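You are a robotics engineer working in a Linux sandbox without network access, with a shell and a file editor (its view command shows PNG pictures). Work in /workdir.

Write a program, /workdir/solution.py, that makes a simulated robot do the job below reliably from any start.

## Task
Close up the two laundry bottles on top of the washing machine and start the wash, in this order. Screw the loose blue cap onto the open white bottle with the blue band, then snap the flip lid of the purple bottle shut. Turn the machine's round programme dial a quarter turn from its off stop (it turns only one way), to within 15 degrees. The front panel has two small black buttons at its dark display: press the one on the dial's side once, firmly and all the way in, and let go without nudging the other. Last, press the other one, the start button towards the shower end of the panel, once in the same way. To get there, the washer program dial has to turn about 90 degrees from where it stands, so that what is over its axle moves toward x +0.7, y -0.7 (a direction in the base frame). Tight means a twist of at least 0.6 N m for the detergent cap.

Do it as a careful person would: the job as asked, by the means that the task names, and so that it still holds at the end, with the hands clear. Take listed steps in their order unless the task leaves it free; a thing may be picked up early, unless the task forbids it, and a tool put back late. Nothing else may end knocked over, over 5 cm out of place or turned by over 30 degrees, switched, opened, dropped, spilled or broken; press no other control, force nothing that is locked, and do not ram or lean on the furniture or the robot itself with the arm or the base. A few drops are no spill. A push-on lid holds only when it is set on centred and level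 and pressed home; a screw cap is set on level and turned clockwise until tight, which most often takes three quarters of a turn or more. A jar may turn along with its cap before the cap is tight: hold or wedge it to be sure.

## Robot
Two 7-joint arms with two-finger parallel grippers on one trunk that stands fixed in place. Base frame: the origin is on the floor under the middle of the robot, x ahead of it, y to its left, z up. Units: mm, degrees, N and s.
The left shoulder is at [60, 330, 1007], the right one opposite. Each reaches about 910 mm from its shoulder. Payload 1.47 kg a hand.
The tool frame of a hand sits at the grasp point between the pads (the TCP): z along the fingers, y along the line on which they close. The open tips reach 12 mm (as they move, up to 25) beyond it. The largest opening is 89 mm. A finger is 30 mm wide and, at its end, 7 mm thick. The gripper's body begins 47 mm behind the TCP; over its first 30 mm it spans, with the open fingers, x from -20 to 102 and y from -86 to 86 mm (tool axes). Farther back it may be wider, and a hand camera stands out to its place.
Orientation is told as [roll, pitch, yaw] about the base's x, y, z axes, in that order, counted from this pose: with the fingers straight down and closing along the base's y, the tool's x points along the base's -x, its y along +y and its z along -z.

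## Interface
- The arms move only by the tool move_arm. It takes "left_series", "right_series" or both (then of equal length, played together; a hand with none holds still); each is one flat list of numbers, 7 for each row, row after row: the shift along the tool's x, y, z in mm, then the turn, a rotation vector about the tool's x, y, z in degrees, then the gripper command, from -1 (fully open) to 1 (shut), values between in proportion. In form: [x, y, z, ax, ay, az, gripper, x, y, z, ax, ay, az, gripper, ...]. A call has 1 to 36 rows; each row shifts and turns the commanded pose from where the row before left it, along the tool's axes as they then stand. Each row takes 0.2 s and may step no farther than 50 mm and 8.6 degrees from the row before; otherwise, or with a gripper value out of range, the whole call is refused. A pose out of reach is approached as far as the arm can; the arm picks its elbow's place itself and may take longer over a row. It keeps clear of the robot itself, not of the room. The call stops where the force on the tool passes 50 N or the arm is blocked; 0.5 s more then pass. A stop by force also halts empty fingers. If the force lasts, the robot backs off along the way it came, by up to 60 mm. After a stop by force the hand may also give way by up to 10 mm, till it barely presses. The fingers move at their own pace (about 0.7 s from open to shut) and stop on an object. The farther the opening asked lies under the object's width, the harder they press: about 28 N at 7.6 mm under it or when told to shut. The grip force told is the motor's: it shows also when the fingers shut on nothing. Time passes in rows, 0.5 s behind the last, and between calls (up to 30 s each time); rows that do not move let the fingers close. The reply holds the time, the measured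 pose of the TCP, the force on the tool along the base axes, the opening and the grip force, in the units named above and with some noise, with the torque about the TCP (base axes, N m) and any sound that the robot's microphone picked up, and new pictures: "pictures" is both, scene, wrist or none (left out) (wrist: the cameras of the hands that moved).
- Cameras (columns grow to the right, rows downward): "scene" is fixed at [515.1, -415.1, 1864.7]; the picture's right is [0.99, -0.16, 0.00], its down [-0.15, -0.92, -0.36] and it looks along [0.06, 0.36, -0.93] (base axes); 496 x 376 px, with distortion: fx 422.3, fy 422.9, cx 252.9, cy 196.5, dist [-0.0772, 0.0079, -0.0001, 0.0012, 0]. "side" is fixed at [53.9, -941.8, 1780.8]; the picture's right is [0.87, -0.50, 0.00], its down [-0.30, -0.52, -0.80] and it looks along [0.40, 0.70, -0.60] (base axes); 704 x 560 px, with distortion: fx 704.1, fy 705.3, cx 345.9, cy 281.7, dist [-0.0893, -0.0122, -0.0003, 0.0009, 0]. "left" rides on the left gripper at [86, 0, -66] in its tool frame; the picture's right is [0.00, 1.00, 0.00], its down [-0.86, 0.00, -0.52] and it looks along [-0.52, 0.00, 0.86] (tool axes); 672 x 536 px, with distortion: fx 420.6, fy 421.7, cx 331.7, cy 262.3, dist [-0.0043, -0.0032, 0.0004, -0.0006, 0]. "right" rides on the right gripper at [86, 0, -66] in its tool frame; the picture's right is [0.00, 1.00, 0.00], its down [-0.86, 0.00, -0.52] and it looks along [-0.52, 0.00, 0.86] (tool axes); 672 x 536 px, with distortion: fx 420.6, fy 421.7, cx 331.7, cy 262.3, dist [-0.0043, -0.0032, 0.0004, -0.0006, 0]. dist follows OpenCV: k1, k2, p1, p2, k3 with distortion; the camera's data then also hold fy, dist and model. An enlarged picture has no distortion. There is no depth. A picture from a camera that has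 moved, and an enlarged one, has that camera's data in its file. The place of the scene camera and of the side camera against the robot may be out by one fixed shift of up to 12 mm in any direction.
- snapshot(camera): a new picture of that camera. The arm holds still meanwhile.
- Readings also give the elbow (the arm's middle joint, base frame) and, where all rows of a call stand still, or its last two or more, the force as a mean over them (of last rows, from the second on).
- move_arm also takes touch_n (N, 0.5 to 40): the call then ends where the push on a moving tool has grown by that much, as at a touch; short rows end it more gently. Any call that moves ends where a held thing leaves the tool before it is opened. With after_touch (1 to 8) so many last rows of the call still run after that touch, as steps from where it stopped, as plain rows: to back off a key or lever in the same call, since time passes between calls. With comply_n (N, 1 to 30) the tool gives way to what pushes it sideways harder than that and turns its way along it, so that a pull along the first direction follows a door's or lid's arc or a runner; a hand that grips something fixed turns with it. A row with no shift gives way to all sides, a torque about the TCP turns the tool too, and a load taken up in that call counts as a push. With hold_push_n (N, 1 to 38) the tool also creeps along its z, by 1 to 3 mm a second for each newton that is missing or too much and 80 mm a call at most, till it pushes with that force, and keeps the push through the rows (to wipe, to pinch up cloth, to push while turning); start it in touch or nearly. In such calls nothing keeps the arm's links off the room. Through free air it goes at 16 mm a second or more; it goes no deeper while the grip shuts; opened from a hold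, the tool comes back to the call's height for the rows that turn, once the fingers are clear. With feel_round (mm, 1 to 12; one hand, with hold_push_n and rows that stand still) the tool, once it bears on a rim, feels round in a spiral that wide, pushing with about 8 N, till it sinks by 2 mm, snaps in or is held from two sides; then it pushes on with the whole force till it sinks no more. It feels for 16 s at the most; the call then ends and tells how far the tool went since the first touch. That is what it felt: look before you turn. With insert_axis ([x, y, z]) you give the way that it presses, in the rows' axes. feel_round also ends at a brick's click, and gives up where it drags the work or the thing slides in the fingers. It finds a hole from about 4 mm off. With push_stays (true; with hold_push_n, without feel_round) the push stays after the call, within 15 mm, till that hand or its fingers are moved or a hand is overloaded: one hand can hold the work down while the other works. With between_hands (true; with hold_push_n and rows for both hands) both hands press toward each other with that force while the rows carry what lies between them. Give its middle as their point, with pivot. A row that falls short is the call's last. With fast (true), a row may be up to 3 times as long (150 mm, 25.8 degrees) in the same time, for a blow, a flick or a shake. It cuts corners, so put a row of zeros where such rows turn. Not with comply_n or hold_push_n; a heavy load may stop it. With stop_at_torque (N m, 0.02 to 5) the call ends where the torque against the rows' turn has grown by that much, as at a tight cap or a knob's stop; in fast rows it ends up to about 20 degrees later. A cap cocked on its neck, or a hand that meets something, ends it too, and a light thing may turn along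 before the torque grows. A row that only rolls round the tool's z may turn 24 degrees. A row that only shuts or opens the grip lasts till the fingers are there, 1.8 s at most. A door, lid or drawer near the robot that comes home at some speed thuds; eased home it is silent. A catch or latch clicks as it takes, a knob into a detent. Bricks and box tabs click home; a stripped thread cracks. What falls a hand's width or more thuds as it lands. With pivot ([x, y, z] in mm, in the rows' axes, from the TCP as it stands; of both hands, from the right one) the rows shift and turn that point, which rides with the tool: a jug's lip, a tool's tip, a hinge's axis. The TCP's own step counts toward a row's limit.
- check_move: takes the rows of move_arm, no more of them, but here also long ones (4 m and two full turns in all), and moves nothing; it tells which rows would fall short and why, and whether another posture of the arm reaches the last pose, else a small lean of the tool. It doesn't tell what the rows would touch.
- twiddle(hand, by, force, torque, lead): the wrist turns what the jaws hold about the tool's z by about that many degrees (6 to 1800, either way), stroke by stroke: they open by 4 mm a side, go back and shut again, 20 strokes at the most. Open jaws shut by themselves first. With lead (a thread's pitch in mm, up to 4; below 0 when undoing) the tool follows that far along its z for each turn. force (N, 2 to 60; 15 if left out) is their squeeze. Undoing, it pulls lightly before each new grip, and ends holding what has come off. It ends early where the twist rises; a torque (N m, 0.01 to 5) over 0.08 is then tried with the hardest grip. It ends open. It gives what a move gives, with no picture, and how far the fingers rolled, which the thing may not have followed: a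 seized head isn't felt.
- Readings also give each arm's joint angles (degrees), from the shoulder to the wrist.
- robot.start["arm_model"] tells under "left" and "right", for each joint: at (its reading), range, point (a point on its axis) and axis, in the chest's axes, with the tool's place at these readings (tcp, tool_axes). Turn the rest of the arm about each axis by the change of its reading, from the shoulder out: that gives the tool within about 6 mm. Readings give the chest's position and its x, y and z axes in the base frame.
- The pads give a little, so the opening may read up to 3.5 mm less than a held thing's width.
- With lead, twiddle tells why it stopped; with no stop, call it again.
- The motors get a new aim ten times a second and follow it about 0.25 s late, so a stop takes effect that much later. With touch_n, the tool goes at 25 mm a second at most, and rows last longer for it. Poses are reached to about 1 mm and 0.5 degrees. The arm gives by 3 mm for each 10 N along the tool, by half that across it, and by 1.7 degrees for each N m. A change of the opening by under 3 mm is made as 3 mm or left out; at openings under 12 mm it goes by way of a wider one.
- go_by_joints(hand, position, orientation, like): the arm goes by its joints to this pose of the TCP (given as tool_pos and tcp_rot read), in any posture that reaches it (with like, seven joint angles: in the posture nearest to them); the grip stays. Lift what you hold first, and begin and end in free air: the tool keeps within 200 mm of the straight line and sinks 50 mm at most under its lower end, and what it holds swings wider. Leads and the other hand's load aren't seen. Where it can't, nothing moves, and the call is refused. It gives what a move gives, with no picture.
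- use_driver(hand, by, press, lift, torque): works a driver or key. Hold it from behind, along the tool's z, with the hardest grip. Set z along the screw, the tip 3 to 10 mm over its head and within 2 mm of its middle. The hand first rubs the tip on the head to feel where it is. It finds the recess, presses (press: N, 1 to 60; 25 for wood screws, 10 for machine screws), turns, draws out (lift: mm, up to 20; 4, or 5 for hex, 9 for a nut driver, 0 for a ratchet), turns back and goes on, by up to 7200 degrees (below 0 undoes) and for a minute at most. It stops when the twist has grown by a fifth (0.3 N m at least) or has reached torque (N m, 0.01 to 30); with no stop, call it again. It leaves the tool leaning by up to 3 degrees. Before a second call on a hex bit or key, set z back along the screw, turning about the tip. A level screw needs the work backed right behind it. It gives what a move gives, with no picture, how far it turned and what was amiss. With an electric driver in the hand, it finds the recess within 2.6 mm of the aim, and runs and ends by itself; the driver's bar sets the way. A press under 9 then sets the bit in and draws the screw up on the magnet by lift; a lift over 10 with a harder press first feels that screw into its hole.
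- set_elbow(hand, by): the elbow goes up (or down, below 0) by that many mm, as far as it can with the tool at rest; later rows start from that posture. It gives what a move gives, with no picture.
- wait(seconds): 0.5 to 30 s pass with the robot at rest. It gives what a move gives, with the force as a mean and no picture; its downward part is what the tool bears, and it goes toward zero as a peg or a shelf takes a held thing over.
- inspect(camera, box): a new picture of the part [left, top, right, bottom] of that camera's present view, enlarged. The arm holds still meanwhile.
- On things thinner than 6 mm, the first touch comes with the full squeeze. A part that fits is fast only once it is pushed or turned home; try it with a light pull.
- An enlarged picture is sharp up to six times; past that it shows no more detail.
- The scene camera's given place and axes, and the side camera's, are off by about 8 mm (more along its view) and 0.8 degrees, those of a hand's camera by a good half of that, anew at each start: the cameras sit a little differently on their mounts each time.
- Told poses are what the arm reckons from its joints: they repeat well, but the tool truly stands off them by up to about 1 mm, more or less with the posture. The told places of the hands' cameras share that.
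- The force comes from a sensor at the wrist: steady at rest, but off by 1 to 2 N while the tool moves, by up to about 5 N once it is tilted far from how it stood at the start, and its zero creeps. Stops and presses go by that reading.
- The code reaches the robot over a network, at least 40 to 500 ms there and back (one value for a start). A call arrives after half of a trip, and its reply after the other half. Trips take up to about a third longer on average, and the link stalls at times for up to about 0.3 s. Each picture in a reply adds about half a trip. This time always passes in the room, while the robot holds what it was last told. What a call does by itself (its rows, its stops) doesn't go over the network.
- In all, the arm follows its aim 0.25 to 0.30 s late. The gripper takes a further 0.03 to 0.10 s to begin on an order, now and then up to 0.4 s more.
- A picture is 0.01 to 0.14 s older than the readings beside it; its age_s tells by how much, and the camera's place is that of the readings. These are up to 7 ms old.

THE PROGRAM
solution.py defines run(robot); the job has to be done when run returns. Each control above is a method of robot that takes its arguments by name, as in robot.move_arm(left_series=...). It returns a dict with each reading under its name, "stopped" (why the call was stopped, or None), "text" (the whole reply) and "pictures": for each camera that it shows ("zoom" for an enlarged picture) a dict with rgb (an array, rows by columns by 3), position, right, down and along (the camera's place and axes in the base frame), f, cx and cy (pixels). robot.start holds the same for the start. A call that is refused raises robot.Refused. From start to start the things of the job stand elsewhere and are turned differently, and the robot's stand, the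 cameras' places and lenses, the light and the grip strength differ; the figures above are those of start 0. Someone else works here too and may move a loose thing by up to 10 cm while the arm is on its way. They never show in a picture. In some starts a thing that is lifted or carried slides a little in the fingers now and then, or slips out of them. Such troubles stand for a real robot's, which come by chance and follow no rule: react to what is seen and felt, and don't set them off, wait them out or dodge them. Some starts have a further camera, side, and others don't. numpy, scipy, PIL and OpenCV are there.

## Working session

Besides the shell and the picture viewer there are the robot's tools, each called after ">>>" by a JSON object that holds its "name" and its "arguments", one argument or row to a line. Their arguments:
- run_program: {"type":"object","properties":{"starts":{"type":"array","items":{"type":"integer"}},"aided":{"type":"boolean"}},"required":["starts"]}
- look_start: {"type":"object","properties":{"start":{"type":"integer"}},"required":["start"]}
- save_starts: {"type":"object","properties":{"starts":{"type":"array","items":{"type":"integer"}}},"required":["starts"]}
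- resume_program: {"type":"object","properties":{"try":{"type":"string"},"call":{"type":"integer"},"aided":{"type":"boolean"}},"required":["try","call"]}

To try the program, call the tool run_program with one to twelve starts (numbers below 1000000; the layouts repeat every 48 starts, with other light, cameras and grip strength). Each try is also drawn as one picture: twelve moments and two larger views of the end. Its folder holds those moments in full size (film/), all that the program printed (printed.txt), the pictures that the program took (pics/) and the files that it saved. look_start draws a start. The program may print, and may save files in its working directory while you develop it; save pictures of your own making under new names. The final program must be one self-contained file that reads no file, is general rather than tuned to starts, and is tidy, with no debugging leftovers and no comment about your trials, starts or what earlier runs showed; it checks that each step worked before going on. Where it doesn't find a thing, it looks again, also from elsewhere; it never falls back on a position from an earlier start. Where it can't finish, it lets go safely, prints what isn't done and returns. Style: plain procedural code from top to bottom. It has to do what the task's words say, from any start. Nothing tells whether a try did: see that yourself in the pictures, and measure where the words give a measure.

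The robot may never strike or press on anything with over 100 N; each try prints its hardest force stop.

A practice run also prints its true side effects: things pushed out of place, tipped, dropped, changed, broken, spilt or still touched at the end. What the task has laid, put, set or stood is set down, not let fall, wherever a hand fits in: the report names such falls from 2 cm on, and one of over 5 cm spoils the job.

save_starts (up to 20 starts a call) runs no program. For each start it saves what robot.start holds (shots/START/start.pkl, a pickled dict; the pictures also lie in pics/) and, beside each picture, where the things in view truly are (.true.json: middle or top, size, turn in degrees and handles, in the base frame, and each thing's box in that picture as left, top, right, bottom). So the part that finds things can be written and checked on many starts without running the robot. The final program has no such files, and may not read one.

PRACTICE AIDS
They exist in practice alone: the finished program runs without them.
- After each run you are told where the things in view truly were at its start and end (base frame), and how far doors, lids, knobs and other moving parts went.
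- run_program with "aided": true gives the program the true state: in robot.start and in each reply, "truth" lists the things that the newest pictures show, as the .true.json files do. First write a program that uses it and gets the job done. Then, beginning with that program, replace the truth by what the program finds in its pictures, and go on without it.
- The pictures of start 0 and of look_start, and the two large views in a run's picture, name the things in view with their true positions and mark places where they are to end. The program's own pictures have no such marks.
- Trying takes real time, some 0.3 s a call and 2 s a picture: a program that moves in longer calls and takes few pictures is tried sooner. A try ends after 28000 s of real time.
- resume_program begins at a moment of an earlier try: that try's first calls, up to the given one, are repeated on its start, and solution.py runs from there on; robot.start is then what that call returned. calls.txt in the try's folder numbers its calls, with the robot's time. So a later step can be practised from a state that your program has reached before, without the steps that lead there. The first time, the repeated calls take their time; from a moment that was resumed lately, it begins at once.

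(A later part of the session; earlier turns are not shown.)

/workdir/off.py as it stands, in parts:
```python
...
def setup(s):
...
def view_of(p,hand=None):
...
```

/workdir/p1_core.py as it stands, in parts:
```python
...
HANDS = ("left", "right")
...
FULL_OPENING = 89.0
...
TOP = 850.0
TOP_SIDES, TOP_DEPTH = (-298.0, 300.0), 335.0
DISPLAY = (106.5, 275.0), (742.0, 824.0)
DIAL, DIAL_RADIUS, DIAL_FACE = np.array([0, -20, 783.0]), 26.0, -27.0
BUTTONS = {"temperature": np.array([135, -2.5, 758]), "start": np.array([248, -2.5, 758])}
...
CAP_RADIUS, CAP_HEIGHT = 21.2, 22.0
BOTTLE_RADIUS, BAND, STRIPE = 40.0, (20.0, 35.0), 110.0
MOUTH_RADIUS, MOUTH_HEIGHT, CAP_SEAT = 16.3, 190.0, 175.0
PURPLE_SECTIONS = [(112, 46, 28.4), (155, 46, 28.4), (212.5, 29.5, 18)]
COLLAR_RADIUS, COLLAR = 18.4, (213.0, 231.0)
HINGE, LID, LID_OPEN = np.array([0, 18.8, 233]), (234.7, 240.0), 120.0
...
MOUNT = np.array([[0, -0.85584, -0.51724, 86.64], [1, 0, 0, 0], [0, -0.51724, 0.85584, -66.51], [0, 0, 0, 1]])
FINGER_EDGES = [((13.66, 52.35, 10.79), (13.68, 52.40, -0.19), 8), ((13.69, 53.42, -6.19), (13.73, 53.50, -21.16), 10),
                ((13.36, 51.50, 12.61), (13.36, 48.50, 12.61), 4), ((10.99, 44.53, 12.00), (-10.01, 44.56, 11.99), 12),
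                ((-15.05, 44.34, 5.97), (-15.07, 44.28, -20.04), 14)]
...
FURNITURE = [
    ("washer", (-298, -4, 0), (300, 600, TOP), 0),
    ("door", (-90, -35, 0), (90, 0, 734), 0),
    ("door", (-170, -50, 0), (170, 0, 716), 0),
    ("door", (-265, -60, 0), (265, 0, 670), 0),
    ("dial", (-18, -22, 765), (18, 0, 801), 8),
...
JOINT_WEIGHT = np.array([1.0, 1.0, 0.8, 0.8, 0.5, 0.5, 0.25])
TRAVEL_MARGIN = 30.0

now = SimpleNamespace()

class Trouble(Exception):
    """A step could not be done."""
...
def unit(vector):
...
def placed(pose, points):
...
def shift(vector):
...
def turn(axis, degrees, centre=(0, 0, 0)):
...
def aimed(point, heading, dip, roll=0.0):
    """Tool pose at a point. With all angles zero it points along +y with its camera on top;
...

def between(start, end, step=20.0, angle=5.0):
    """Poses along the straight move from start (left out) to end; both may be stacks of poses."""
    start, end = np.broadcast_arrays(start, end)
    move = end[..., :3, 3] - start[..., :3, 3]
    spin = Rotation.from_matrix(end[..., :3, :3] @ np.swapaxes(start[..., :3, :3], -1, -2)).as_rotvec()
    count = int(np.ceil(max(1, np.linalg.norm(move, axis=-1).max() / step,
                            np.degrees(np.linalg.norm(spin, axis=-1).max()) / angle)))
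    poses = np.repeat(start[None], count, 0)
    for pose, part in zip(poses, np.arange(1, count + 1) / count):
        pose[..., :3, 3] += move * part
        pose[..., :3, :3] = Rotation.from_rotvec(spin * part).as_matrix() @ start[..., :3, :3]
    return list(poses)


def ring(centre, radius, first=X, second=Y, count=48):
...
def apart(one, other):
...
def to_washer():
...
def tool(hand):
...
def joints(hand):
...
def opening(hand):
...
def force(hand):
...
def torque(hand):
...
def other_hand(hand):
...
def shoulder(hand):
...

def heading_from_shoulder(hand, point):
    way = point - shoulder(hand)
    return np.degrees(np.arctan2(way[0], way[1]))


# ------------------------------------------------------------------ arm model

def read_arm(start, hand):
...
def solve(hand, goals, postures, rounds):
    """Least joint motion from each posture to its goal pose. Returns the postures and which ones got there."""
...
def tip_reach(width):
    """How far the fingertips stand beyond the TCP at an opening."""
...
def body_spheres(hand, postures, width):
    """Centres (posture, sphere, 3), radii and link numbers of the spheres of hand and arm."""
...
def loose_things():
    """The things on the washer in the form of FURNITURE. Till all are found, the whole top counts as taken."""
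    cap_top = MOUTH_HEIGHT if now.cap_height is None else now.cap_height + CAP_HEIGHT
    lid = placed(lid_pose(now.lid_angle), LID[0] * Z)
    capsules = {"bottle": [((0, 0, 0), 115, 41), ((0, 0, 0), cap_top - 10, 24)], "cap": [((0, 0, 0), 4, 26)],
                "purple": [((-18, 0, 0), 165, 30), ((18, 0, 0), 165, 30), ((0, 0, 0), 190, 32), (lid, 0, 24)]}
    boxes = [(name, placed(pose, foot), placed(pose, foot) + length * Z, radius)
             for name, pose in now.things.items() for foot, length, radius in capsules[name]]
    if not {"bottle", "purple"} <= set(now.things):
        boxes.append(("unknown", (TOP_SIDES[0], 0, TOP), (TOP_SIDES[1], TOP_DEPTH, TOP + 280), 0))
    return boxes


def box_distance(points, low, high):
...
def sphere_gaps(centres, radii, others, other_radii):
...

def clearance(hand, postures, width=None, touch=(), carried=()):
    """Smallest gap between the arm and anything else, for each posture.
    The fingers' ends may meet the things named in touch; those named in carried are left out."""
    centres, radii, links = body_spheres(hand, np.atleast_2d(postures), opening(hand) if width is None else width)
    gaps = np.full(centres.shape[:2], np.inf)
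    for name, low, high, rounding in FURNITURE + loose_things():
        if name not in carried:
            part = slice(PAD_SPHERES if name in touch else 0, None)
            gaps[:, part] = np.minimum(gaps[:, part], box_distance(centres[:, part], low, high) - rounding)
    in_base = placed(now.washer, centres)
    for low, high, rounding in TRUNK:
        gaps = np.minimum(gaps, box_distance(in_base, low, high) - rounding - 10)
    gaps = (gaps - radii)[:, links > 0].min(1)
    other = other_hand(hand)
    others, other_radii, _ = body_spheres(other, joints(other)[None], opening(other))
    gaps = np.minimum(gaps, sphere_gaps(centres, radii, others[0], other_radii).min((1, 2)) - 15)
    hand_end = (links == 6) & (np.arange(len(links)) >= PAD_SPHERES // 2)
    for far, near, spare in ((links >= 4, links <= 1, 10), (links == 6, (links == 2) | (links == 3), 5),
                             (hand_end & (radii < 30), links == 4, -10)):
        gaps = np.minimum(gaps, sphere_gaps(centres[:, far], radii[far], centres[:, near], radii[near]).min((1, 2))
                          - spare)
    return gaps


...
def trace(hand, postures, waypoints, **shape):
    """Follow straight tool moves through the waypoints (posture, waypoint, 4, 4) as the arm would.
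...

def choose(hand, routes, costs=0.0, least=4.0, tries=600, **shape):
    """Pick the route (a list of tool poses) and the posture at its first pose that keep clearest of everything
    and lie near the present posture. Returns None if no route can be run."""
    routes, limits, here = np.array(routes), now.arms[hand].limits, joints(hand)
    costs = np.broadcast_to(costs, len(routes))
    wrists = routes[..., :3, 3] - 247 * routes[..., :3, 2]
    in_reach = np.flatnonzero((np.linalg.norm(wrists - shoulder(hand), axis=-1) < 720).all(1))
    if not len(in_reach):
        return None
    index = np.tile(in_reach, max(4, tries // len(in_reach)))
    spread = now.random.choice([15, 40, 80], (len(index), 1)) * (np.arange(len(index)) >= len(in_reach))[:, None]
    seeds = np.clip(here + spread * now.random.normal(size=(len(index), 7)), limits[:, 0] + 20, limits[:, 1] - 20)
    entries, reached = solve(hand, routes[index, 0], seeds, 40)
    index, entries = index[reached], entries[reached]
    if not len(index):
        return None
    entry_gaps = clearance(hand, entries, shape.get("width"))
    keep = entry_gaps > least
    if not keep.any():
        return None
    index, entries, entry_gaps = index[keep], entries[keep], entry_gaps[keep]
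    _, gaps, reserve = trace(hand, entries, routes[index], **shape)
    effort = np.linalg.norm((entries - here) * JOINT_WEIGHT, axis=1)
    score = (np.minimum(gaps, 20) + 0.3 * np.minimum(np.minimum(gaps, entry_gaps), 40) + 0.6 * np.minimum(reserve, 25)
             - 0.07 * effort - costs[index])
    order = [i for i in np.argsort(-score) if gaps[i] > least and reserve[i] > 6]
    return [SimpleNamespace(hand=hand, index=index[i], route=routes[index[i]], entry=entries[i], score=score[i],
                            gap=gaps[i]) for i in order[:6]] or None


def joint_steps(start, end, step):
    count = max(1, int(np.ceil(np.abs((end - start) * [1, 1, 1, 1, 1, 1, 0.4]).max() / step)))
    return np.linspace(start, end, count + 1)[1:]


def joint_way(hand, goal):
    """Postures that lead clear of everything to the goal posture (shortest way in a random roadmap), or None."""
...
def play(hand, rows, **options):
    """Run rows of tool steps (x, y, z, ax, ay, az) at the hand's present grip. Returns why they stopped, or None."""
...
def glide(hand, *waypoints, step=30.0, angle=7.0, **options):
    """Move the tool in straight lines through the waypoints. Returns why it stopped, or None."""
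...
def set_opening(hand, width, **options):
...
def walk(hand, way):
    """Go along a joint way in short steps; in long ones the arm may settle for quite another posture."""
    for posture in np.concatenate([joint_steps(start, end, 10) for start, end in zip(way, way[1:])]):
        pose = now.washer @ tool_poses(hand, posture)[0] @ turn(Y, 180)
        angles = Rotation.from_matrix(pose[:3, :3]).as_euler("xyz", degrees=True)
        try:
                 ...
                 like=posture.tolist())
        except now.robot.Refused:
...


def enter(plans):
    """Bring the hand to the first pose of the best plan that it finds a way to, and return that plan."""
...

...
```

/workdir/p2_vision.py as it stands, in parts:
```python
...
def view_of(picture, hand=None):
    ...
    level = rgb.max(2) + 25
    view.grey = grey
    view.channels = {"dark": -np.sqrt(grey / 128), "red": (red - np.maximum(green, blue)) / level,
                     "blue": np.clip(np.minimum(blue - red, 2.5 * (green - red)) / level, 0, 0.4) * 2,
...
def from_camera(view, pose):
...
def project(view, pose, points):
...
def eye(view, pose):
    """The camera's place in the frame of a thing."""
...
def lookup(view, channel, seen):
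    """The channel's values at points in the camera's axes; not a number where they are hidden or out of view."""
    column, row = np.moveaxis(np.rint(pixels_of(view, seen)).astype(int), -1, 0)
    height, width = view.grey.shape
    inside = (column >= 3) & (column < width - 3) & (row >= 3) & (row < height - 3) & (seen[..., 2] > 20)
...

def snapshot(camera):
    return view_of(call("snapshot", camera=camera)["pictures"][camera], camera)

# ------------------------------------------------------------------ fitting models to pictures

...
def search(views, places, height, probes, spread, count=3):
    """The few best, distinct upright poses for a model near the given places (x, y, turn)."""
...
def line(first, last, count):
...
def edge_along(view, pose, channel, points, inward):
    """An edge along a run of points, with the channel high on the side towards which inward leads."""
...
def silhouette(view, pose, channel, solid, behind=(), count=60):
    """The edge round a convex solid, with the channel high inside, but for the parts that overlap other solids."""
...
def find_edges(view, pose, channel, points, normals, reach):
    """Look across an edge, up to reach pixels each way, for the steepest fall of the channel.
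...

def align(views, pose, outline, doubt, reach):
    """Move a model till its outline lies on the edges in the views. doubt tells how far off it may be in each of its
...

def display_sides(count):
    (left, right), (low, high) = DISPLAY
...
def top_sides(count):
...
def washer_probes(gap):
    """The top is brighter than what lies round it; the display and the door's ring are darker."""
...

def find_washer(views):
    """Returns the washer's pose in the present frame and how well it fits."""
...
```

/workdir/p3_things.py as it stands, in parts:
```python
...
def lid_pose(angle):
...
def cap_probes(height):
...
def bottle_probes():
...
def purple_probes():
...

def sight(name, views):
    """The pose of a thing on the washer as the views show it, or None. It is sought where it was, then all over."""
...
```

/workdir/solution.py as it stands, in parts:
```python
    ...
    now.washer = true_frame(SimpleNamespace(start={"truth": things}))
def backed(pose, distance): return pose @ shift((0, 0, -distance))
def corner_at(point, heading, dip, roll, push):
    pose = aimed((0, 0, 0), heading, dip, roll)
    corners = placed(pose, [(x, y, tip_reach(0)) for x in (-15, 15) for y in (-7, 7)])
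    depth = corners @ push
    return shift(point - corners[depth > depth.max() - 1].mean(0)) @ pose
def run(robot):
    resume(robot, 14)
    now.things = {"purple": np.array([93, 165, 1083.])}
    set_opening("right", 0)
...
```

```bash
cd /workdir && export OMP_NUM_THREADS=1 OPENBLAS_NUM_THREADS=1 && python - <<'EOF'
s=open('p2_vision.py').read()
a=s.index("def align("); b=s.index("def display_sides")
s=s[:a]+'''def align(view, pose, outline, doubt, reach, least_seen=0.3):
    """Move a model till its outline lies on the edges in a view. doubt tells how far off it may be in each of its
    three shifts and three turns, reach how far (mm) to look. Returns the pose and the share of the outline
    in view that was met; at least the part least_seen of the outline counts as in view."""
    def moved(values):
        change = shift(values[:3] * doubt[:3])
        change[:3, :3] = Rotation.from_rotvec(values[3:6] * doubt[3:], degrees=True).as_matrix()
        return pose @ change

    def misses(values):
        return ((project(view, moved(values), points) - pixels) * normals).sum(1) + 0.3 * values[6]

    values = np.zeros(7)
    for part in (1, 0.6, 0.3, 0.15, 0):
        guess = moved(values)
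        edges = outline(view, guess)
        distance = np.median(np.linalg.norm(np.concatenate([edge[1] for edge in edges]) - eye(view, guess), axis=1))
        found = [find_edges(view, guess, *edge, np.clip(part * reach * view.focal[0] / distance, 2.5, 50))
                 for edge in edges]
        points, normals, pixels, distinct = (np.concatenate(column) for column in zip(*found))
        values = least_squares(lambda v: np.r_[np.arctan(misses(v)[distinct] / (1 + 4 * part)), v], values, ftol=1e-4).x
    met = distinct & (np.abs(misses(values)) < 1.6)
    return moved(values), met.sum() / max(len(met), least_seen * sum(len(edge[1]) for edge in edges))


# ------------------------------------------------------------------ the hands' cameras and the washer

def calibrate(hand, picture):
    """Find how a hand's camera really sits on its mount, from its open fingers wherever they had a bright ground."""
    now.brightest[hand] = np.maximum(now.brightest.get(hand, 0), picture["rgb"].mean(2, np.float32))
    view = view_of(picture)
    view.pose, view.depth = now.washer, np.full(view.depth.shape, np.inf)
    view.channels = {"dark": -cv2.GaussianBlur(now.brightest[hand], (0, 0), 0.3) / 400}

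    def outline(_, pose):
        runs = [(line(first, last, count) * (1, side, 1), (5, 47 * side, -5))
                for side in (1, -1) for first, last, count in FINGER_EDGES]
        runs = [(placed(np.linalg.inv(MOUNT), run), placed(np.linalg.inv(MOUNT), middle)) for run, middle in runs]
        return [edge_along(view, pose, "dark", run, 0.05 * (middle - run)) for run, middle in runs]

    pose, met = align(view, np.eye(4), outline, (2.2, 2.2, 5, 0.28, 0.28, 0.28), 6)
    if met > now.mount_fit[hand]:
        now.mounts[hand], now.mount_fit[hand] = np.linalg.inv(pose), met


def snapshot(hand):
    picture = call("snapshot", camera=hand)["pictures"][hand]
    if now.mount_fit[hand] < 0.97 and opening(hand) > FULL_OPENING - 0.6:
        calibrate(hand, picture)
    return view_of(picture, hand)


'''+s[b:]
a=s.index("def snapshot(camera)"); b=s.index("# ------------------------------------------------------------------ fitting models")
s=s[:a]+s[b:]
s=s.replace("    view.grey = grey\n","").replace("view.grey.shape","view.depth.shape")
s=s.replace('''def find_washer(views):''','''def panel_outline(view, pose):
    dial = np.concatenate([ring(DIAL + depth * Y, radius, X, Z) for depth, radius in DIAL_SECTIONS])
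    return [silhouette(view, pose, "dark", dial),
            *(edge_along(view, pose, "dark", run, inward) for run, inward in display_sides(20))]


def washer_outline(view, pose):
    sides = [edge_along(view, pose, "dark", run, -inward) for run, inward in top_sides(20)[:2]]
    return sides + (panel_outline(view, pose) if eye(view, pose)[1] < -100 else [])


def find_washer(views):''')
open('p2_vision.py','w').write(s)

s=open('p1_core.py').read()
s=s.replace("TOP_SIDES, TOP_DEPTH = (-298.0, 300.0), 335.0","TOP_SIDES, TOP_DEPTH = (-297.0, 297.0), 335.0")
s=s.replace("DIAL, DIAL_RADIUS, DIAL_FACE = np.array([0, -20, 783.0]), 26.0, -27.0","DIAL, DIAL_SECTIONS = np.array([0, -20, 783.0]), [(-7, 22.5), (-3, 25.7), (3, 25.7), (6, 23)]")
s=s.replace('''def clearance(hand, postures, width=None, touch=(), carried=()):
    """Smallest gap between the arm and anything else, for each posture.
    The fingers' ends may meet the things named in touch; those named in carried are left out."""''','''def arm_gap(hand, centres, radii):
    other = other_hand(hand)
    others, other_radii, _ = body_spheres(other, joints(other)[None], opening(other))
    return sphere_gaps(centres, radii, others[0], other_radii).min((1, 2)) - 15


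def clearance(hand, postures, width=None, touch=(), ignore=()):
    """Smallest gap between the arm and anything else, for each posture.
    The fingers' ends may meet the things named in touch; those named in ignore are left out."""''')
s=s.replace("if name not in carried:","if name not in ignore:")
s=s.replace('''    other = other_hand(hand)
    others, other_radii, _ = body_spheres(other, joints(other)[None], opening(other))
    gaps = np.minimum(gaps, sphere_gaps(centres, radii, others[0], other_radii).min((1, 2)) - 15)
''','''    if "other arm" not in ignore:
        gaps = np.minimum(gaps, arm_gap(hand, centres, radii))
''')
s=s.replace('''def arm_gap(hand, centres, radii):
    other = other_hand(hand)
    others, other_radii, _ = body_spheres(other, joints(other)[None], opening(other))
    return sphere_gaps(centres, radii, others[0], other_radii).min((1, 2)) - 15


''','').replace('''        gaps = np.minimum(gaps, arm_gap(hand, centres, radii))
''','''        other = other_hand(hand)
        others, other_radii, _ = body_spheres(other, joints(other)[None], opening(other))
        gaps = np.minimum(gaps, sphere_gaps(centres, radii, others[0], other_radii).min((1, 2)) - 15)
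''')
a=s.index("def choose("); b=s.index("def joint_steps")
s=s[:a]+'''def choose(hand, routes, costs=0.0, least=6.0, **shape):
    """Plans that run one of the routes (lists of tool poses), the best first: it keeps clearest of everything and
    begins near the present posture. The other arm counts only while it holds something; else it can make way."""
    routes, limits, here = np.array(routes), now.arms[hand].limits, joints(hand)
    costs = np.broadcast_to(costs, len(routes))
    aside = () if now.holding[other_hand(hand)] else ("other arm",)
    wrists = routes[..., :3, 3] - 247 * routes[..., :3, 2]
    in_reach = np.flatnonzero((np.linalg.norm(wrists - shoulder(hand), axis=-1) < 700).all(1))
    if not len(in_reach):
        return []
    index = np.tile(in_reach, max(4, 600 // len(in_reach)))
    spread = now.random.choice([15, 40, 80], (len(index), 1)) * (np.arange(len(index)) >= len(in_reach))[:, None]
    seeds = np.clip(here + spread * now.random.normal(size=(len(index), 7)), limits[:, 0] + 20, limits[:, 1] - 20)
    entries, reached = solve(hand, routes[index, 0], seeds, 40)
    entry_gaps = clearance(hand, entries, ignore=aside)
    keep = reached & (entry_gaps > least)
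    if not keep.any():
        return []
    index, entries, entry_gaps = index[keep], entries[keep], entry_gaps[keep]
    _, gaps, reserve = trace(hand, entries, routes[index], **{**shape, "ignore": shape.get("ignore", ()) + aside})
    effort = np.linalg.norm((entries - here) * JOINT_WEIGHT, axis=1)
    score = (np.minimum(gaps, 20) + 0.3 * np.minimum(np.minimum(gaps, entry_gaps), 40) + 0.6 * np.minimum(reserve, 25)
             - 0.07 * effort - costs[index])
    order = [i for i in np.argsort(-score) if gaps[i] > least and reserve[i] > 6]
    return [SimpleNamespace(hand=hand, route=routes[index[i]], entry=entries[i], score=score[i], gap=gaps[i],
                            reserve=reserve[i], shape=shape) for i in order[:6]]


def choose_among(hands, routes, *arguments, **shape):
    plans = [plan for hand in hands for plan in choose(hand, routes, *arguments, **shape)]
    return sorted(plans, key=lambda plan: -plan.score)


'''+s[b:]
a=s.index("def enter(plans)")
s=s[:a]+'''def runs_well(plan, posture):
    """Whether the plan's route can be run from a posture about as well as planned, with the other arm where it is."""
    _, gap, reserve = trace(plan.hand, posture[None], plan.route[None], **plan.shape)
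    return gap[0] > min(0.8 * plan.gap, 20) and reserve[0] > min(0.8 * plan.reserve, 15)


def go_to(plan):
    """Bring the hand to the first pose of a plan: straight if that will do, else by a way round."""
    hand = plan.hand
    end, gap, reserve = trace(hand, joints(hand)[None], plan.route[None, :1])
    end_gap = min(clearance(hand, [joints(hand), plan.entry]).min() - 2, TRAVEL_MARGIN)
    if gap[0] > max(end_gap, 0) and reserve[0] > 6 and runs_well(plan, end[0]):
        if glide(hand, plan.route[0]):
            return False
    elif not runs_well(plan, plan.entry) or not walk(hand, joint_way(hand, plan.entry)):
        return False
    return np.abs(tool(hand) - plan.route[0]).max() < 3 and runs_well(plan, joints(hand))


def park(hand):
    """Take an arm back to its own side of the robot."""
    side = 1 if hand == "left" else -1
    poses = [to_washer() @ aimed((ahead, side * out, 1270), heading, 90)
             for ahead in (240, 300) for out in (400, 470) for heading in range(0, 360, 45)]
    return any(go_to(plan) for plan in choose(hand, [[pose] for pose in poses], least=20))


def enter(plans):
    """Bring a hand to the first pose of the best plan that it finds a way to, and return that plan."""
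    parked = set()
    for plan in plans:
        other = other_hand(plan.hand)
        if go_to(plan):
            return plan
        if not now.holding[other] and other not in parked:
            parked.add(other)
            if park(other) and go_to(plan):
                return plan
    raise Trouble("the arms find no clear way there")


def begin(robot):
    now.robot, now.reading, now.random = robot, robot.start, np.random.default_rng(0)
    now.washer, now.things, now.cap_height, now.lid_angle = np.eye(4), {}, None, LID_OPEN
    now.arms = {hand: read_arm(robot.start, hand) for hand in HANDS}
    now.grip, now.holding = dict.fromkeys(HANDS, -1.0), dict.fromkeys(HANDS)
    now.mounts, now.mount_fit, now.brightest = {}, dict.fromkeys(HANDS, 0.55), {}
    for hand in HANDS:
        calibrate(hand, robot.start["pictures"][hand])
'''
s=s.replace('''    """Go along a joint way in short steps; in long ones the arm may settle for quite another posture."""
''','''    """Go along a joint way in short steps; in long ones the arm may settle for quite another posture."""
    if way is None:
        return False
''')
s=s.replace('''def between(start, end''','''def backed(pose, distance):
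    return pose @ shift((0, 0, -distance))


def raised(pose, height):
    return shift((0, 0, height)) @ pose


def between(start, end''')
s=s.replace('''def heading_from_shoulder(hand, point):
    way = point - shoulder(hand)
    return np.degrees(np.arctan2(way[0], way[1]))


''','')
s=s.replace("for foot, length, radius in capsules[name]]","for foot, length, radius in capsules.get(name, ())]")
open('p1_core.py','w').write(s)

s=open('p3_things.py').read()
a=s.index("def sight(")
s=s[:a]+'''def sight(name, view):
    """The pose of a thing as the view shows it, or None. It is sought where it was, then all over the top."""
    if name == "panel":
        pose, met = align(view, now.things[name], panel_outline, (5, 5, 2, 0, 0, 0.4), 12)
        return pose if met > 0.6 else None
    outline, probes, turns = {"cap": (cap_outline, cap_probes(0), [0]), "bottle": (bottle_outline, bottle_probes(), [0]),
                              "purple": (purple_outline, purple_probes(), range(0, 360, 30))}[name]
    doubt = (10, 10, 1, 0, 0, 5 * (len(turns) > 1))
    if name in now.things:
        pose, met = align(view, raised(now.things[name], TOP - now.things[name][2, 3]), outline, doubt, 10)
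        if met > 0.7:
            return pose
    places = np.stack(np.meshgrid(np.arange(*TOP_SIDES, 12), np.arange(10, TOP_DEPTH, 12), turns), -1).reshape(-1, 3)
    fits = [align(view, rough, outline, doubt, 10, 0.9)
            for rough in search([view], places, TOP, probes, (12, 12, 30 * (len(turns) > 1)))]
    for pose, met in sorted(fits, key=lambda fit: -fit[1]):
        if met > 0.6 and TOP_SIDES[0] < pose[0, 3] < TOP_SIDES[1] and 0 < pose[1, 3] < TOP_DEPTH + 20:
            return pose
    return None


def look(hand, name):
    """Look with a hand's camera and note the pose of the named thing, and of any other that has been moved.
    Returns whether the named one was seen."""
    now.view = snapshot(hand)
    seen = {each: sight(each, now.view) for each in {*now.things} - {"panel"} | {name}}
    for each, pose in seen.items():
        if pose is not None and (each == name or apart(pose[:3, 3], now.things[each][:3, 3]) > 15):
            now.things[each] = pose
    return seen[name] is not None


def viewpoint(target, heading, dip, distance):
    """The tool pose from which a hand's camera has the target just above the fingers."""
    return aimed(target, heading, dip) @ shift((0.45 * (distance + 66) - 86, 0, -distance))


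def viewpoints(hands):
    """Take a hand from one place to the next that overlooks the washer, and give the view from each."""
    for headings, dip, distance in (((10, 25), 21, 480), ((55, 70), 25, 430), ((20, 50, 80), 50, 350),
                                    ((-25, -10), 25, 430), ((85, 100), 15, 400)):
        routes = [[viewpoint((20, 120, TOP + 110), heading, dip + more, distance - less)]
                  for heading in headings for more in (0, 8) for less in (0, 60)]
        try:
            yield snapshot(enter(choose_among(hands, routes, least=25)).hand)
        except Trouble:
            continue


def survey(names, hands=HANDS):
    """Find the named things anew."""
    for name in names:
        now.things.pop(name, None)
    for view in viewpoints(hands):
        for name in names:
            pose = None if name in now.things else sight(name, view)
            if pose is not None:
                now.things[name] = pose
        if all(name in now.things for name in names):
            return
    raise Trouble("not found: " + ", ".join(name for name in names if name not in now.things))


def find_everything():
    now.washer = find_washer([view_of(picture, camera) for camera, picture in now.robot.start["pictures"].items()])[0]
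    for view in viewpoints(HANDS):
        rough = search([view], now.random.normal(0, (20, 20, 2), (400, 3)), 0, washer_probes(9), (14, 14, 2.5), 1)[0]
        pose, met = align(view, rough, washer_outline, (15, 15, 0, 0, 0, 2), 15, 0.6)
        if met > 0.55:
            now.washer = now.washer @ pose
            now.things = {name: sight(name, view) for name in ("bottle", "cap", "purple")}
            missing = [name for name, pose in now.things.items() if pose is None]
            now.things["panel"] = np.eye(4)
            return missing and survey(missing)
    raise Trouble("not found: washer")
'''
open('p3_things.py','w').write(s)
EOF
cat > p4_job.py <<'EOF'


# ------------------------------------------------------------------ taking hold

def move(hand, *waypoints, **options):
    if glide(hand, *waypoints, **options):
        raise Trouble("the " + hand + " hand was stopped on its way")


def approach(name, hands, routes, costs=0.0, **shape):
    """Bring a hand before a thing on one of the routes (given in the thing's frame), looking at it from the first
    two poses and starting over if it has been moved. Returns the hand and the route as the thing now stands."""
    for _ in range(5):
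        planned = now.things[name]
        plan = enter(choose_among(hands, planned @ np.array(routes), costs, **shape))
        hand, route = plan.hand, plan.route
        for stage in (0, 1):
            if stage and glide(hand, route[1]):
                break
            seen = look(hand, name)
            route = now.things[name] @ np.linalg.inv(planned) @ plan.route
            if not seen or np.abs(route - plan.route).max() > 12:
                break
        else:
            return hand, route
        move(hand, plan.route[0])
        if not look(hand, name):
            find_again(name)
    raise Trouble("the " + name + " could not be approached")


def find_again(name):
    if name == "panel":
        raise Trouble("the panel is not where the washer's top puts it")
    survey([name], [hand for hand in HANDS if now.holding[hand] != "bottle"])


def take(hand, name, route, widths):
    """Go in from the second pose of a route to the third and grip. Comes out again if that finds nothing to hold."""
    if not glide(hand, route[2], step=8, touch_n=6):
        set_opening(hand, 0)
        if widths[0] < opening(hand) < widths[1]:
            now.holding[hand] = name
            return True
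    set_opening(hand, FULL_OPENING)
    move(hand, route[1], route[0])
    return False


def release(hand, width, distance):
    set_opening(hand, width)
    now.holding[hand] = None
    move(hand, backed(tool(hand), distance))
    set_opening(hand, FULL_OPENING)


def pinch(height, heading, dip):
    """The tool pose that grips a cap or neck, with the fingers' lowest corners just above its lower rim."""
    ahead = 12 * np.cos(np.radians(dip)) - 15 * np.sin(np.radians(dip))
    return turn(Z, -heading) @ aimed((0, ahead, height + 4), 0, dip) @ shift((15, 0, -tip_reach(2 * CAP_RADIUS)))


def way_in(pose, far=110, near=45):
    return [backed(pose, far), backed(pose, near), pose]


# ------------------------------------------------------------------ the white bottle and its cap

def holding_routes():
    grips = [(heading, dip) for heading in range(-40, 141, 12) for dip in (0, 15)]
    return dict(routes=[way_in(aimed(80 * Z, *grip), 120, 70) for grip in grips],
                costs=[0.3 * dip for _, dip in grips], width=FULL_OPENING, ignore=("bottle",))


def screwing_routes():
    grips = [pinch(CAP_SEAT, heading, 90) for heading in range(0, 360, 15)]
    return dict(routes=[way_in(grip, 90) + [grip @ turn(Z, STROKE)] for grip in grips], width=64, touch=("bottle",))


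def carrying_routes(way):
    grips = [(heading, dip) for heading in range(-30, 151, 12) for dip in (0, 15, 30, 50, 70)]
    poses = [pinch(CAP_SEAT - 5, *grip) for grip in grips]
    ends = [shift(way) @ pose for pose in poses]
    return dict(routes=[way_in(pose, 100) + [raised(pose, 8), raised(end, 8), end, backed(end, 70)]
                        for pose, end in zip(poses, ends)],
                costs=[0.1 * abs(dip - 30) for _, dip in grips], width=64, ignore=("bottle",))


def plans_at(pose, hands, routes, **options):
    return choose_among(hands, pose @ np.array(routes), **options)


def room_for_bottle(points):
    """How far the white bottle, standing at each point, would be from the other things and the shelves."""
    return np.min([box_distance(points, low, high) - rounding for name, low, high, rounding in FURNITURE + loose_things()
                   if name in ("cap", "purple", "jar", "shelves")], 0) - BOTTLE_RADIUS


def find_work_spot():
    """The place nearest to the white bottle where one hand can screw while the other holds; and that hand."""
    standing_at = now.things["bottle"]
    place = np.r_[standing_at[:2, 3], TOP + 1]
    grid = np.stack(np.meshgrid(np.arange(-230, 231, 35), np.arange(70, 250, 35), TOP + 1), -1).reshape(-1, 3)
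    spots = [spot for spot in grid[np.argsort(apart(grid, place))] if room_for_bottle(spot) > 50
             and room_for_bottle(line(place, spot, 30)).min() > min(15, room_for_bottle(place) - 2)]
    try:
        for spot, reach, least in [(place, 640, 12)] + [(spot, 615, 20) for spot in spots]:
            for capper in sorted(HANDS, key=lambda hand: apart(shoulder(hand), spot)):
                pose = now.things["bottle"] = shift((*spot[:2], TOP))
                if (apart(shoulder(capper), spot) < reach and apart(shoulder(other_hand(capper)), spot) < reach + 210
                        and plans_at(pose, [capper], least=least, **screwing_routes())
                        and plans_at(pose, [other_hand(capper)], least=least, **holding_routes())
                        and (spot is place or plans_at(standing_at, HANDS, **carrying_routes(spot - place)))):
                    return spot, capper
    finally:
        now.things["bottle"] = standing_at
    raise Trouble("there is no place where both hands reach the white bottle")


def carry_bottle(spot):
    """Take the white bottle by its neck and stand it at a spot. Does nothing if it has been moved meanwhile."""
    place = now.things["bottle"][:3, 3]
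    hand, route = approach("bottle", HANDS, **carrying_routes(np.r_[(spot - place)[:2], 0]))
    if apart(now.things["bottle"][:3, 3], place) > 20:
        return move(hand, route[0])
    set_opening(hand, 64)
    if not take(hand, "bottle", route, (30, 47)):
        return None
    glide(hand, route[3], route[4], step=12)
    glide(hand, raised(tool(hand), -9), step=2, touch_n=6)
    now.things["bottle"] = shift(np.r_[tool(hand)[:2, 3] - route[2][:2, 3], 0]) @ now.things["bottle"]
    release(hand, 64, 70)
    return look(hand, "bottle") or find_again("bottle")


def bring_bottle_in_reach():
    """Returns the hand that is to screw."""
    for _ in range(5):
        spot, capper = find_work_spot()
        if apart(spot, now.things["bottle"][:3, 3]) < 1:
            return capper
        carry_bottle(spot)
    raise Trouble("the white bottle could not be brought within reach")


def pick_cap(hand):
    """Lift the cap. Returns its pose in the tool frame, with its y along the tool's, or None."""
    grips = [(heading, dip) for heading in range(0, 360, 20) for dip in (90, 75, 60, 45)]
    poses = [pinch(0, *grip) for grip in grips]
    _, route = approach("cap", [hand], [way_in(pose) + [raised(pose, 60)] for pose in poses],
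                        [0.5 * (90 - dip) for _, dip in grips], width=64, touch=("cap", "washer"))
    set_opening(hand, 64)
    if not take(hand, "cap", route, (38, 47)):
        return None
    cap = now.cap_place = now.things.pop("cap")
    cap[:3, :3] = np.c_[np.cross(route[2][:3, 1], Z), route[2][:3, 1], Z]
    in_hand = np.linalg.inv(tool(hand)) @ cap
    glide(hand, route[3], step=15)
    return in_hand


def cap_in_hand(hand, in_hand):
    """The cap's pose in the tool frame as the latest view shows it, or None if the hand has lost it."""
    view = SimpleNamespace(**{**vars(now.view), "depth": np.full(now.view.depth.shape, np.inf)})
    pose, met = align(view, tool(hand) @ in_hand, cap_outline, (4, 0.5, 4, 0, 4, 0), 8)
    print("in hand", met, (np.linalg.inv(tool(hand) @ in_hand) @ pose)[:3, 3], np.degrees(np.arccos(min(1, (np.linalg.inv(tool(hand) @ in_hand) @ pose)[2, 2]))))
    return np.linalg.inv(tool(hand)) @ pose if opening(hand) > 38 else None


def set_cap_on(hand):
    """Fetch the cap and set it on the bottle's neck. Returns whether it sits there."""
    in_hand = pick_cap(hand)
    if in_hand is None:
        return False
    poses = [turn(Z, angle) @ raised(np.linalg.inv(in_hand), MOUTH_HEIGHT) for angle in range(0, 360, 15)]
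    _, route = approach("bottle", [hand], [[backed(pose, 110), backed(pose, 90), raised(pose, 10), raised(pose, -15)]
                                           for pose in poses], touch=("bottle",))
    seen = cap_in_hand(hand, in_hand)
    if seen is not None:
        route = route @ in_hand @ np.linalg.inv(seen)
        move(hand, route[2], step=15)
        glide(hand, raised(route[3], -4), step=2, touch_n=4)
        height = (tool(hand) @ seen)[2, 3] - TOP
        print("cap height", height)
        if height > CAP_SEAT + 6:
            raise Trouble("cap on rim")
        now.cap_height = CAP_SEAT
        release(hand, 64, 90)
        return look(hand, "bottle")
    raise Trouble("cap lost")


def screw_cap(capper):
    holder = other_hand(capper)
    for _ in range(3):
        if take(holder, "bottle", approach("bottle", [holder], **holding_routes())[1], (60, 85)):
            break
    else:
        raise Trouble("the white bottle could not be held")
    _, route = approach("bottle", [capper], **screwing_routes())
    set_opening(capper, 56)
    turned, twist = 0.0, 0.0
    while turned < 1000 and twist < TIGHT:
        grip = raised(route[2], -PITCH * min(turned / 360, 1))
        move(capper, grip, step=10, angle=8)
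        slack = torque(capper)[2]
        set_opening(capper, 0)
        play(capper, [(0, 0, PITCH * 10 / 360, 0, 0, 10)] * (STROKE // 10), stop_at_torque=0.9)
        twist = torque(capper)[2] - slack
        turned += Rotation.from_matrix(grip[:3, :3].T @ tool(capper)[:3, :3]).as_rotvec(degrees=True)[2]
        print("stroke", turned, twist)
        set_opening(capper, 56)
    release(capper, 56, 90)
    now.cap_height = CAP_SEAT - PITCH
    look(capper, "bottle")
    release(holder, FULL_OPENING, 110)
    if twist < TIGHT:
        raise Trouble("the cap does not come tight")


def cap_white_bottle():
    for _ in range(3):
        capper = bring_bottle_in_reach()
        if set_cap_on(capper):
            return screw_cap(capper)
    raise Trouble("the cap could not be set on")


# ------------------------------------------------------------------ the purple bottle's lid

def lid_route(heading, dip):
    """Shut fingers come in behind the open lid, sweep it over and stop just above its front."""
    corner = placed(aimed((0, 0, 0), heading, dip), (-15, 7 * np.sign(heading), tip_reach(0)))
    points = [placed(lid_pose(angle), HINGE + (past * np.sign(heading), -lever, 8))
              for angle, lever, past in ((142, 32, 6), (110, 32, 6), (90, 32, 6), (70, 32, 6), (50, 33, 6), (30, 37, 4),
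                                         (15, 44, 1))]
    poses = [aimed(point - corner, heading, dip) for point in points]
    return [backed(poses[0], 90), backed(poses[0], 60), *poses, raised(poses[-1], -12), raised(poses[-1], 30),
            backed(raised(poses[-1], 30), 90)]


def shut_lid():
    ways = [(heading, dip) for heading in (50, 65, 80, 95, 110, 125, -55, -75, -95) for dip in (6, 12, 20, 30, 40)]
    hand, route = approach("purple", HANDS, [lid_route(*way) for way in ways],
                           [0.15 * abs(abs(heading) - 90) + 0.15 * abs(dip - 25) for heading, dip in ways],
                           width=0, touch=("purple",))
    set_opening(hand, 0)
    glide(hand, *route[2:-3], step=5, touch_n=6)
    glide(hand, route[-3], step=2, touch_n=4)
    down = tool(hand)[:3, :3].T @ -Z
    for push in (20, 28, 34, 38):
        play(hand, np.zeros((12, 6)), hold_push_n=push, insert_axis=down.tolist())
        clicked = "click" in now.reading["heard"]
        if clicked:
            break
    move(hand, raised(tool(hand), 30))
    move(hand, route[-1])
    set_opening(hand, FULL_OPENING)
    now.lid_angle = 0
    if not clicked or not look(hand, "purple"):
        raise Trouble("the lid does not snap shut")


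# ------------------------------------------------------------------ the panel

def pointer_angle():
    """Where the dial's red mark points in the latest view, clockwise from straight up."""
    angles = np.radians(np.arange(0, 360, 2))
    spokes = np.c_[np.sin(angles), 0 * angles, np.cos(angles)]
    points = DIAL + DIAL_SECTIONS[0][0] * Y + np.arange(10, 21)[:, None, None] * spokes
    red = np.nan_to_num(lookup(now.view, "red", placed(from_camera(now.view, now.things["panel"]), points))).mean(0)
    if red.max() < 0.1:
        raise Trouble("the dial's mark is not to be seen")
    middle = np.clip(red - 0.5 * red.max(), 0, None) @ spokes
    return np.degrees(np.arctan2(middle[0], middle[2]))


def turn_dial():
    routes, costs = [], []
    for dip in (0, 15, 30):
        for roll in range(-135, 46, 15):
            grip = turn(Y, roll, DIAL) @ backed(aimed(DIAL, 0, dip), 15)
            turns = [turn(Y, angle, DIAL) @ grip for angle in (30, 60, 90)]
            routes.append(way_in(grip, 80, 40) + turns + [backed(turns[-1], 70)])
            costs.append(0.15 * dip)
    hand, route = approach("panel", HANDS, routes, costs, least=2, width=66, touch=("dial",))
    before, dial = pointer_angle(), placed(now.things["panel"], DIAL)
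    set_opening(hand, 66)
    if not take(hand, "dial", route, (46, 56)):
        raise Trouble("dial not gripped")
    glide(hand, *(turn(now.things["panel"][:3, 1], angle, dial) @ route[2] for angle in range(5, 91, 5)))
    release(hand, 66, 70)
    look(hand, "panel")
    print("dial", before, pointer_angle())


def digits():
    """Which parts of the display are lit in the latest view."""
    points = np.stack(np.meshgrid(np.arange(135, 246, 2), 0, np.arange(778, 816, 2)), -1).reshape(-1, 3)
    return -lookup(now.view, "dark", placed(from_camera(now.view, now.things["panel"]), points))


def press_button(name):
    """Press with one edge of the shut fingers' ends, which lies parallel to the panel."""
    ways = [(roll, tilt) for roll in range(-60, 61, 20) for tilt in (18, 28, 38, 48)]
    poses = [shift(BUTTONS[name]) @ turn(Y, roll) @ aimed((0, 0, 0), 0, tilt) @ shift((-15, 0, -tip_reach(0)))
             for roll, tilt in ways]
    hand, route = approach("panel", HANDS, [[backed(pose, 110), backed(pose, 70), shift(-10 * Y) @ pose, pose]
                                            for pose in poses],
                           [0.1 * abs(roll) + 0.3 * tilt for roll, tilt in ways], width=0, touch=("washer",))
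    set_opening(hand, 0)
    look(hand, "panel")
    before = digits()
    move(hand, route[2], step=15)
    inward = np.r_[tool(hand)[:3, :3].T @ now.things["panel"][:3, 1], 0, 0, 0]
    play(hand, [2 * inward] * 20 + [-10 * inward] * 3, touch_n=16, after_touch=3)
    clicked = "click" in now.reading["heard"]
    move(hand, route[1])
    look(hand, "panel")
    print("button", name, clicked, np.nanmean(np.abs(digits() - before) > 0.4), np.isnan(before).mean())
    move(hand, route[0])
    set_opening(hand, FULL_OPENING)


def run(robot):
    begin(robot)
    steps = [("find the washer and the things on it", find_everything), ("screw the cap on", cap_white_bottle),
             ("shut the flip lid", shut_lid), ("turn the dial", turn_dial),
             ("press the temperature button", lambda: press_button("temperature")),
             ("press the start button", lambda: press_button("start"))]
    for number, (_, step) in enumerate(steps):
        try:
            step()
        except Trouble as trouble:
            print("Stopped:", trouble)
            print("Not done:", "; ".join(name for name, _ in steps[number:]))
            return
    print("All done.")
EOF
python - <<'EOF'
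s=open('/workdir/p1_core.py').read()
s=s.replace("MOUTH_RADIUS, MOUTH_HEIGHT, CAP_SEAT = 16.3, 190.0, 175.0\n","MOUTH_RADIUS, MOUTH_HEIGHT, CAP_SEAT, PITCH = 16.3, 190.0, 175.0, 4.0\n")
s=s.replace("TRAVEL_MARGIN = 30.0\n","TRAVEL_MARGIN = 30.0\nSTROKE, TIGHT = 90, 0.68\n")
open('/workdir/p1_core.py','w').write(s)
EOF
cat > dbg.py <<'EOF'


# ---- development logging (not part of the final program)
import pickle as _pk, time as _tm, sys as _sys
np.set_printoptions(precision=1, suppress=True, linewidth=200)
_n = [0]; _truth = {}; _robot_true = [None]
def true_frame(things):
    dial = [t for t in things if t["name"] == "washer program dial"]
    if not dial: return None
    n = unit(dial[0]["axis"]); T = np.eye(4); T[:3, 0] = n[1], -n[0], 0; T[:3, 1] = n; T[:2, 3] = dial[0]["pivot"][:2]
    return T
def _note(things):
    out = []
    for t in things or []:
        if any(k in t["name"] for k in ("detergent", "wool", "washer")):
            v = (tuple(t["centre"]), t.get("yaw"), t.get("tilt"), t.get("now")); old = _truth.get(t["name"])
            if old is not None and old != v:
                out.append("%s%s%s" % (t["name"].replace("detergent ", "").replace("washer ", ""), placed(to_washer(), t["centre"]).round(0), [x for x in v[1:] if x is not None]))
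            _truth[t["name"]] = v
    if out: print("   TRUE", " ".join(out))
    if _robot_true[0] is None and things: _robot_true[0] = true_frame(things)
_plain_call = call
def call(control, **arguments):
    if _n[0] == 0: _note(now.robot.start.get("truth")); _pk.dump(now.robot.start, open("start.pkl", "wb"))
    r = _plain_call(control, **arguments)
    _n[0] += 1
    hands = [h for h in HANDS if h + "_series" in arguments or arguments.get("hand") == h]
    opts = {k: v for k, v in arguments.items() if not k.endswith("series") and k not in ("position", "orientation", "like", "hand", "insert_axis")}
    if control not in ("go_by_joints", "snapshot") or r["stopped"]:
        f = _sys._getframe(1); names = []
        while f and f.f_code.co_name != "run": names.append(f.f_code.co_name); f = f.f_back
        msg = "#%d t%.0f %s %s" % (_n[0], r["time"], "/".join([x for x in names[::-1] if x not in ("play", "glide", "move", "<lambda>", "<genexpr>", "enter")][-2:]), opts or "")
        for h in hands:
            msg += " %s p%s F%s Tz%.2f w%.1f" % (h[0], tool(h)[:3, 3], force(h), torque(h)[2], opening(h))
        print(msg, r["heard"], "STOP " + str(r["stopped"])[:90] if r["stopped"] else "")
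    if r.get("pictures"):
        _pk.dump(dict(r, washer=now.washer, things=dict(now.things), mounts=dict(now.mounts), cap_height=now.cap_height, lid_angle=now.lid_angle, holding=dict(now.holding)), open("s%03d.pkl" % _n[0], "wb"))
        _note(r.get("truth"))
    return r
_plain_sight, _plain_align, _last = sight, align, [0]
def align(*a, **k):
    r = _plain_align(*a, **k); _last[0] = max(_last[0], r[1]); return r
def sight(name, view):
    _last[0] = 0; p = _plain_sight(name, view)
    key = {"bottle": "detergent bottle", "cap": "detergent cap", "purple": "wool wash"}.get(name)
    err = ""
    if p is not None and key in _truth: err = " err%s" % ((p[:3, 3] - placed(to_washer(), _truth[key][0]))[:2])
    if p is not None and name == "panel" and _robot_true[0] is not None:
        E = np.linalg.inv(_robot_true[0]) @ now.washer @ p; err = " err dial%s start%s" % (placed(E, DIAL) - DIAL, placed(E, BUTTONS["start"]) - BUTTONS["start"])
    print("   see#%d %s %.2f %s%s" % (_n[0], name, _last[0], "none" if p is None else "%s yaw%.1f" % (p[:3, 3], np.degrees(np.arctan2(p[1, 0], p[0, 0]))), err))
    return p
_plain_go = go_to
def go_to(plan):
    n, t = _n[0], _tm.process_time(); ok = _plain_go(plan); z = plan.route[0][:3, 2]
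    print("   go %s %s head%.0f dip%.0f gap%.0f res%.0f score%.0f calls%d cpu%.1f" % (plan.hand, ok, np.degrees(np.arctan2(z[0], z[1])), np.degrees(np.arcsin(np.clip(-z[2], -1, 1))), plan.gap, plan.reserve, plan.score, _n[0] - n, _tm.process_time() - t))
    return ok
_plain_find = find_everything
def find_everything():
    _plain_find()
    if _robot_true[0] is not None:
        E = np.linalg.inv(_robot_true[0]) @ now.washer; print("washer err", E[:3, 3], "%.2f" % np.degrees(np.arctan2(E[1, 0], E[0, 0])), {h: round(now.mount_fit[h], 2) for h in HANDS})
EOF
cat > build.sh <<'EOF'
#!/bin/sh
cd /workdir; cat p1_core.py p2_vision.py p3_things.py p4_job.py $1 > solution.py; python -c "import ast;ast.parse(open('solution.py').read())"; wc -l solution.py
EOF
chmod +x build.sh; sed -i 's/carried/ignore/g' off.py; ./build.sh dbg.py
cat > t23.py <<'EOF'
from off import *
for s in range(int(sys.argv[1]),int(sys.argv[2])):
    d,th=setup(s); t=time.process_time(); b=now.things['bottle'][:3,3]
    try:
        spot,capper=find_work_spot(); out=f'{s} {b[:2]} -> {spot[:2]} {apart(spot,b):.0f} {capper}'
        if apart(spot,b)>1:
            p=plans_at(now.things['bottle'],HANDS,**carrying_routes(np.r_[(spot-b)[:2],0]))[0]; z=p.route[0][:3,2]; out+=f' carry {p.hand} h{np.degrees(np.arctan2(z[0],z[1])):.0f} d{np.degrees(np.arcsin(-z[2])):.0f} gap{p.gap:.0f} res{p.reserve:.0f}'
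    except Trouble as e: out=f'{s} {b[:2]} {e}'
    print(out,f'{time.process_time()-t:.1f}s',flush=True)
EOF
(timeout 550 python t23.py 0 24 > /tmp/a.txt 2>&1 &  timeout 550 python t23.py 24 48 > /tmp/b.txt 2>&1; wait); cat /tmp/a.txt /tmp/b.txt
```

```text
1307 solution.py
0 [-224.2   82.7] -> [-224.2   82.7] 0 left 1.1s
1 [-178.9  251. ] -> [-178.9  251. ] 0 left 0.6s
2 [-248.2  187.4] -> [-248.2  187.4] 0 left 0.9s
3 [ -4.9 289.2] -> [-160.  210.] 174 left carry left h18 d30 gap21 res60 2.5s
4 [-107.5  205.1] -> [-160.  210.] 53 left carry right h-30 d30 gap70 res76 2.0s
5 [-198.7  207.2] -> [-230.  210.] 31 left carry left h90 d30 gap50 res49 2.3s
6 [-171.1  220.6] -> [-195.  210.] 26 left carry right h-30 d30 gap84 res69 2.5s
7 [-23.3 289.2] -> [-195.  175.] 206 left carry left h6 d30 gap28 res42 2.5s
8 [ 70.  287.8] -> [-195.  140.] 303 left carry left h54 d15 gap8 res27 2.0s
9 [-241.8  244.7] -> [-241.8  244.7] 0 left 0.6s
10 [-115.3  241.1] -> [-160.  210.] 55 left carry right h-18 d30 gap70 res69 2.5s
11 [-254.6  132.9] -> [-254.6  132.9] 0 left 0.8s
12 [-55.2 299.8] -> [-230.  210.] 197 left carry right h-6 d15 gap20 res33 2.1s
13 [-16.3 211.4] -> [-160.  210.] 144 left carry left h78 d30 gap49 res37 2.4s
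14 [-169.   130.8] -> [-169.   130.8] 0 left 1.0s
15 [-97.6 188.1] -> [-195.  140.] 109 left carry right h-18 d30 gap70 res66 2.5s
16 [-224.2  239.7] -> [-230.  210.] 30 left carry right h-30 d30 gap65 res46 2.1s
17 [-166.9  128.7] -> [-166.9  128.7] 0 left 1.0s
18 [-47.4 270.8] -> [-230.  210.] 192 left carry left h18 d30 gap40 res57 2.8s
19 [-57.3 225.6] -> [-195.  175.] 147 left carry left h30 d30 gap75 res45 3.0s
20 [-179.6  271.5] -> [-230.  210.] 80 left carry right h-6 d30 gap46 res44 2.5s
21 [-199.   55.] -> [-199.   55.] 0 left 0.9s
22 [-234.  285.] -> [-230.  140.] 145 left carry left h-30 d-0 gap23 res39 1.8s
23 [-166.9  241.8] -> [-195.  210.] 42 left carry right h-30 d30 gap63 res61 2.7s
24 [-173.2  119.5] -> [-173.2  119.5] 0 left 0.9s
25 [-248.  120.] -> [-248.  120.] 0 left 1.0s
26 [-95.5 211.4] -> [-160.  175.] 74 left carry left h18 d30 gap99 res61 2.8s
27 [-240.4  291.3] -> [-230.  210.] 82 left carry right h-6 d30 gap27 res56 2.4s
28 [-65.1 264.5] -> [-160.  175.] 130 left carry left h30 d30 gap40 res49 2.1s
29 [-24.  237.6] -> [-160.  175.] 150 left carry left h30 d30 gap50 res50 2.7s
30 [-234.8  268.7] -> [-230.  210.] 59 left carry left h-6 d30 gap49 res57 2.3s
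31 [-146.   83.] -> [-146.   83.] 0 left 1.0s
32 [-216.  251.] -> [-230.  140.] 112 left carry right h18 d15 gap54 res25 1.9s
33 [-193.  164.] -> [-193.  164.] 0 left 0.8s
34 [-237.6   56.6] -> [-237.6   56.6] 0 left 1.0s
35 [-264.5  175.4] -> [-264.5  175.4] 0 left 0.8s
36 [-102.5  268. ] -> [-160.  210.] 82 left carry right h-18 d30 gap43 res69 2.5s
37 [-103.9  194.5] -> [-195.  210.] 92 left carry right h-30 d30 gap68 res67 2.9s
38 [-248.9  101.8] -> [-248.9  101.8] 0 left 0.7s
39 [-244.7  117.4] -> [-244.7  117.4] 0 left 1.0s
40 [-107.  235.] -> [-230.  140.] 155 left carry left h54 d70 gap42 res29 1.8s
41 [-229.1  284.3] -> [-230.  210.] 74 left carry left h6 d30 gap33 res57 2.7s
42 [-167.6  123.7] -> [-167.6  123.7] 0 left 1.0s
43 [-136.5  249.6] -> [-160.  210.] 46 left carry right h-30 d30 gap55 res66 2.4s
44 [-181.   195.2] -> [-195.  175.] 25 left carry left h90 d30 gap65 res45 2.6s
45 [ 61. 275.] there is no place where both hands reach the white bottle 5.4s
46 [-91.9 246.1] -> [-160.  210.] 77 left carry right h-18 d30 gap62 res69 2.6s
47 [ -6.4 286.4] -> [-195.  175.] 219 left carry right h18 d30 gap24 res42 2.6s
```

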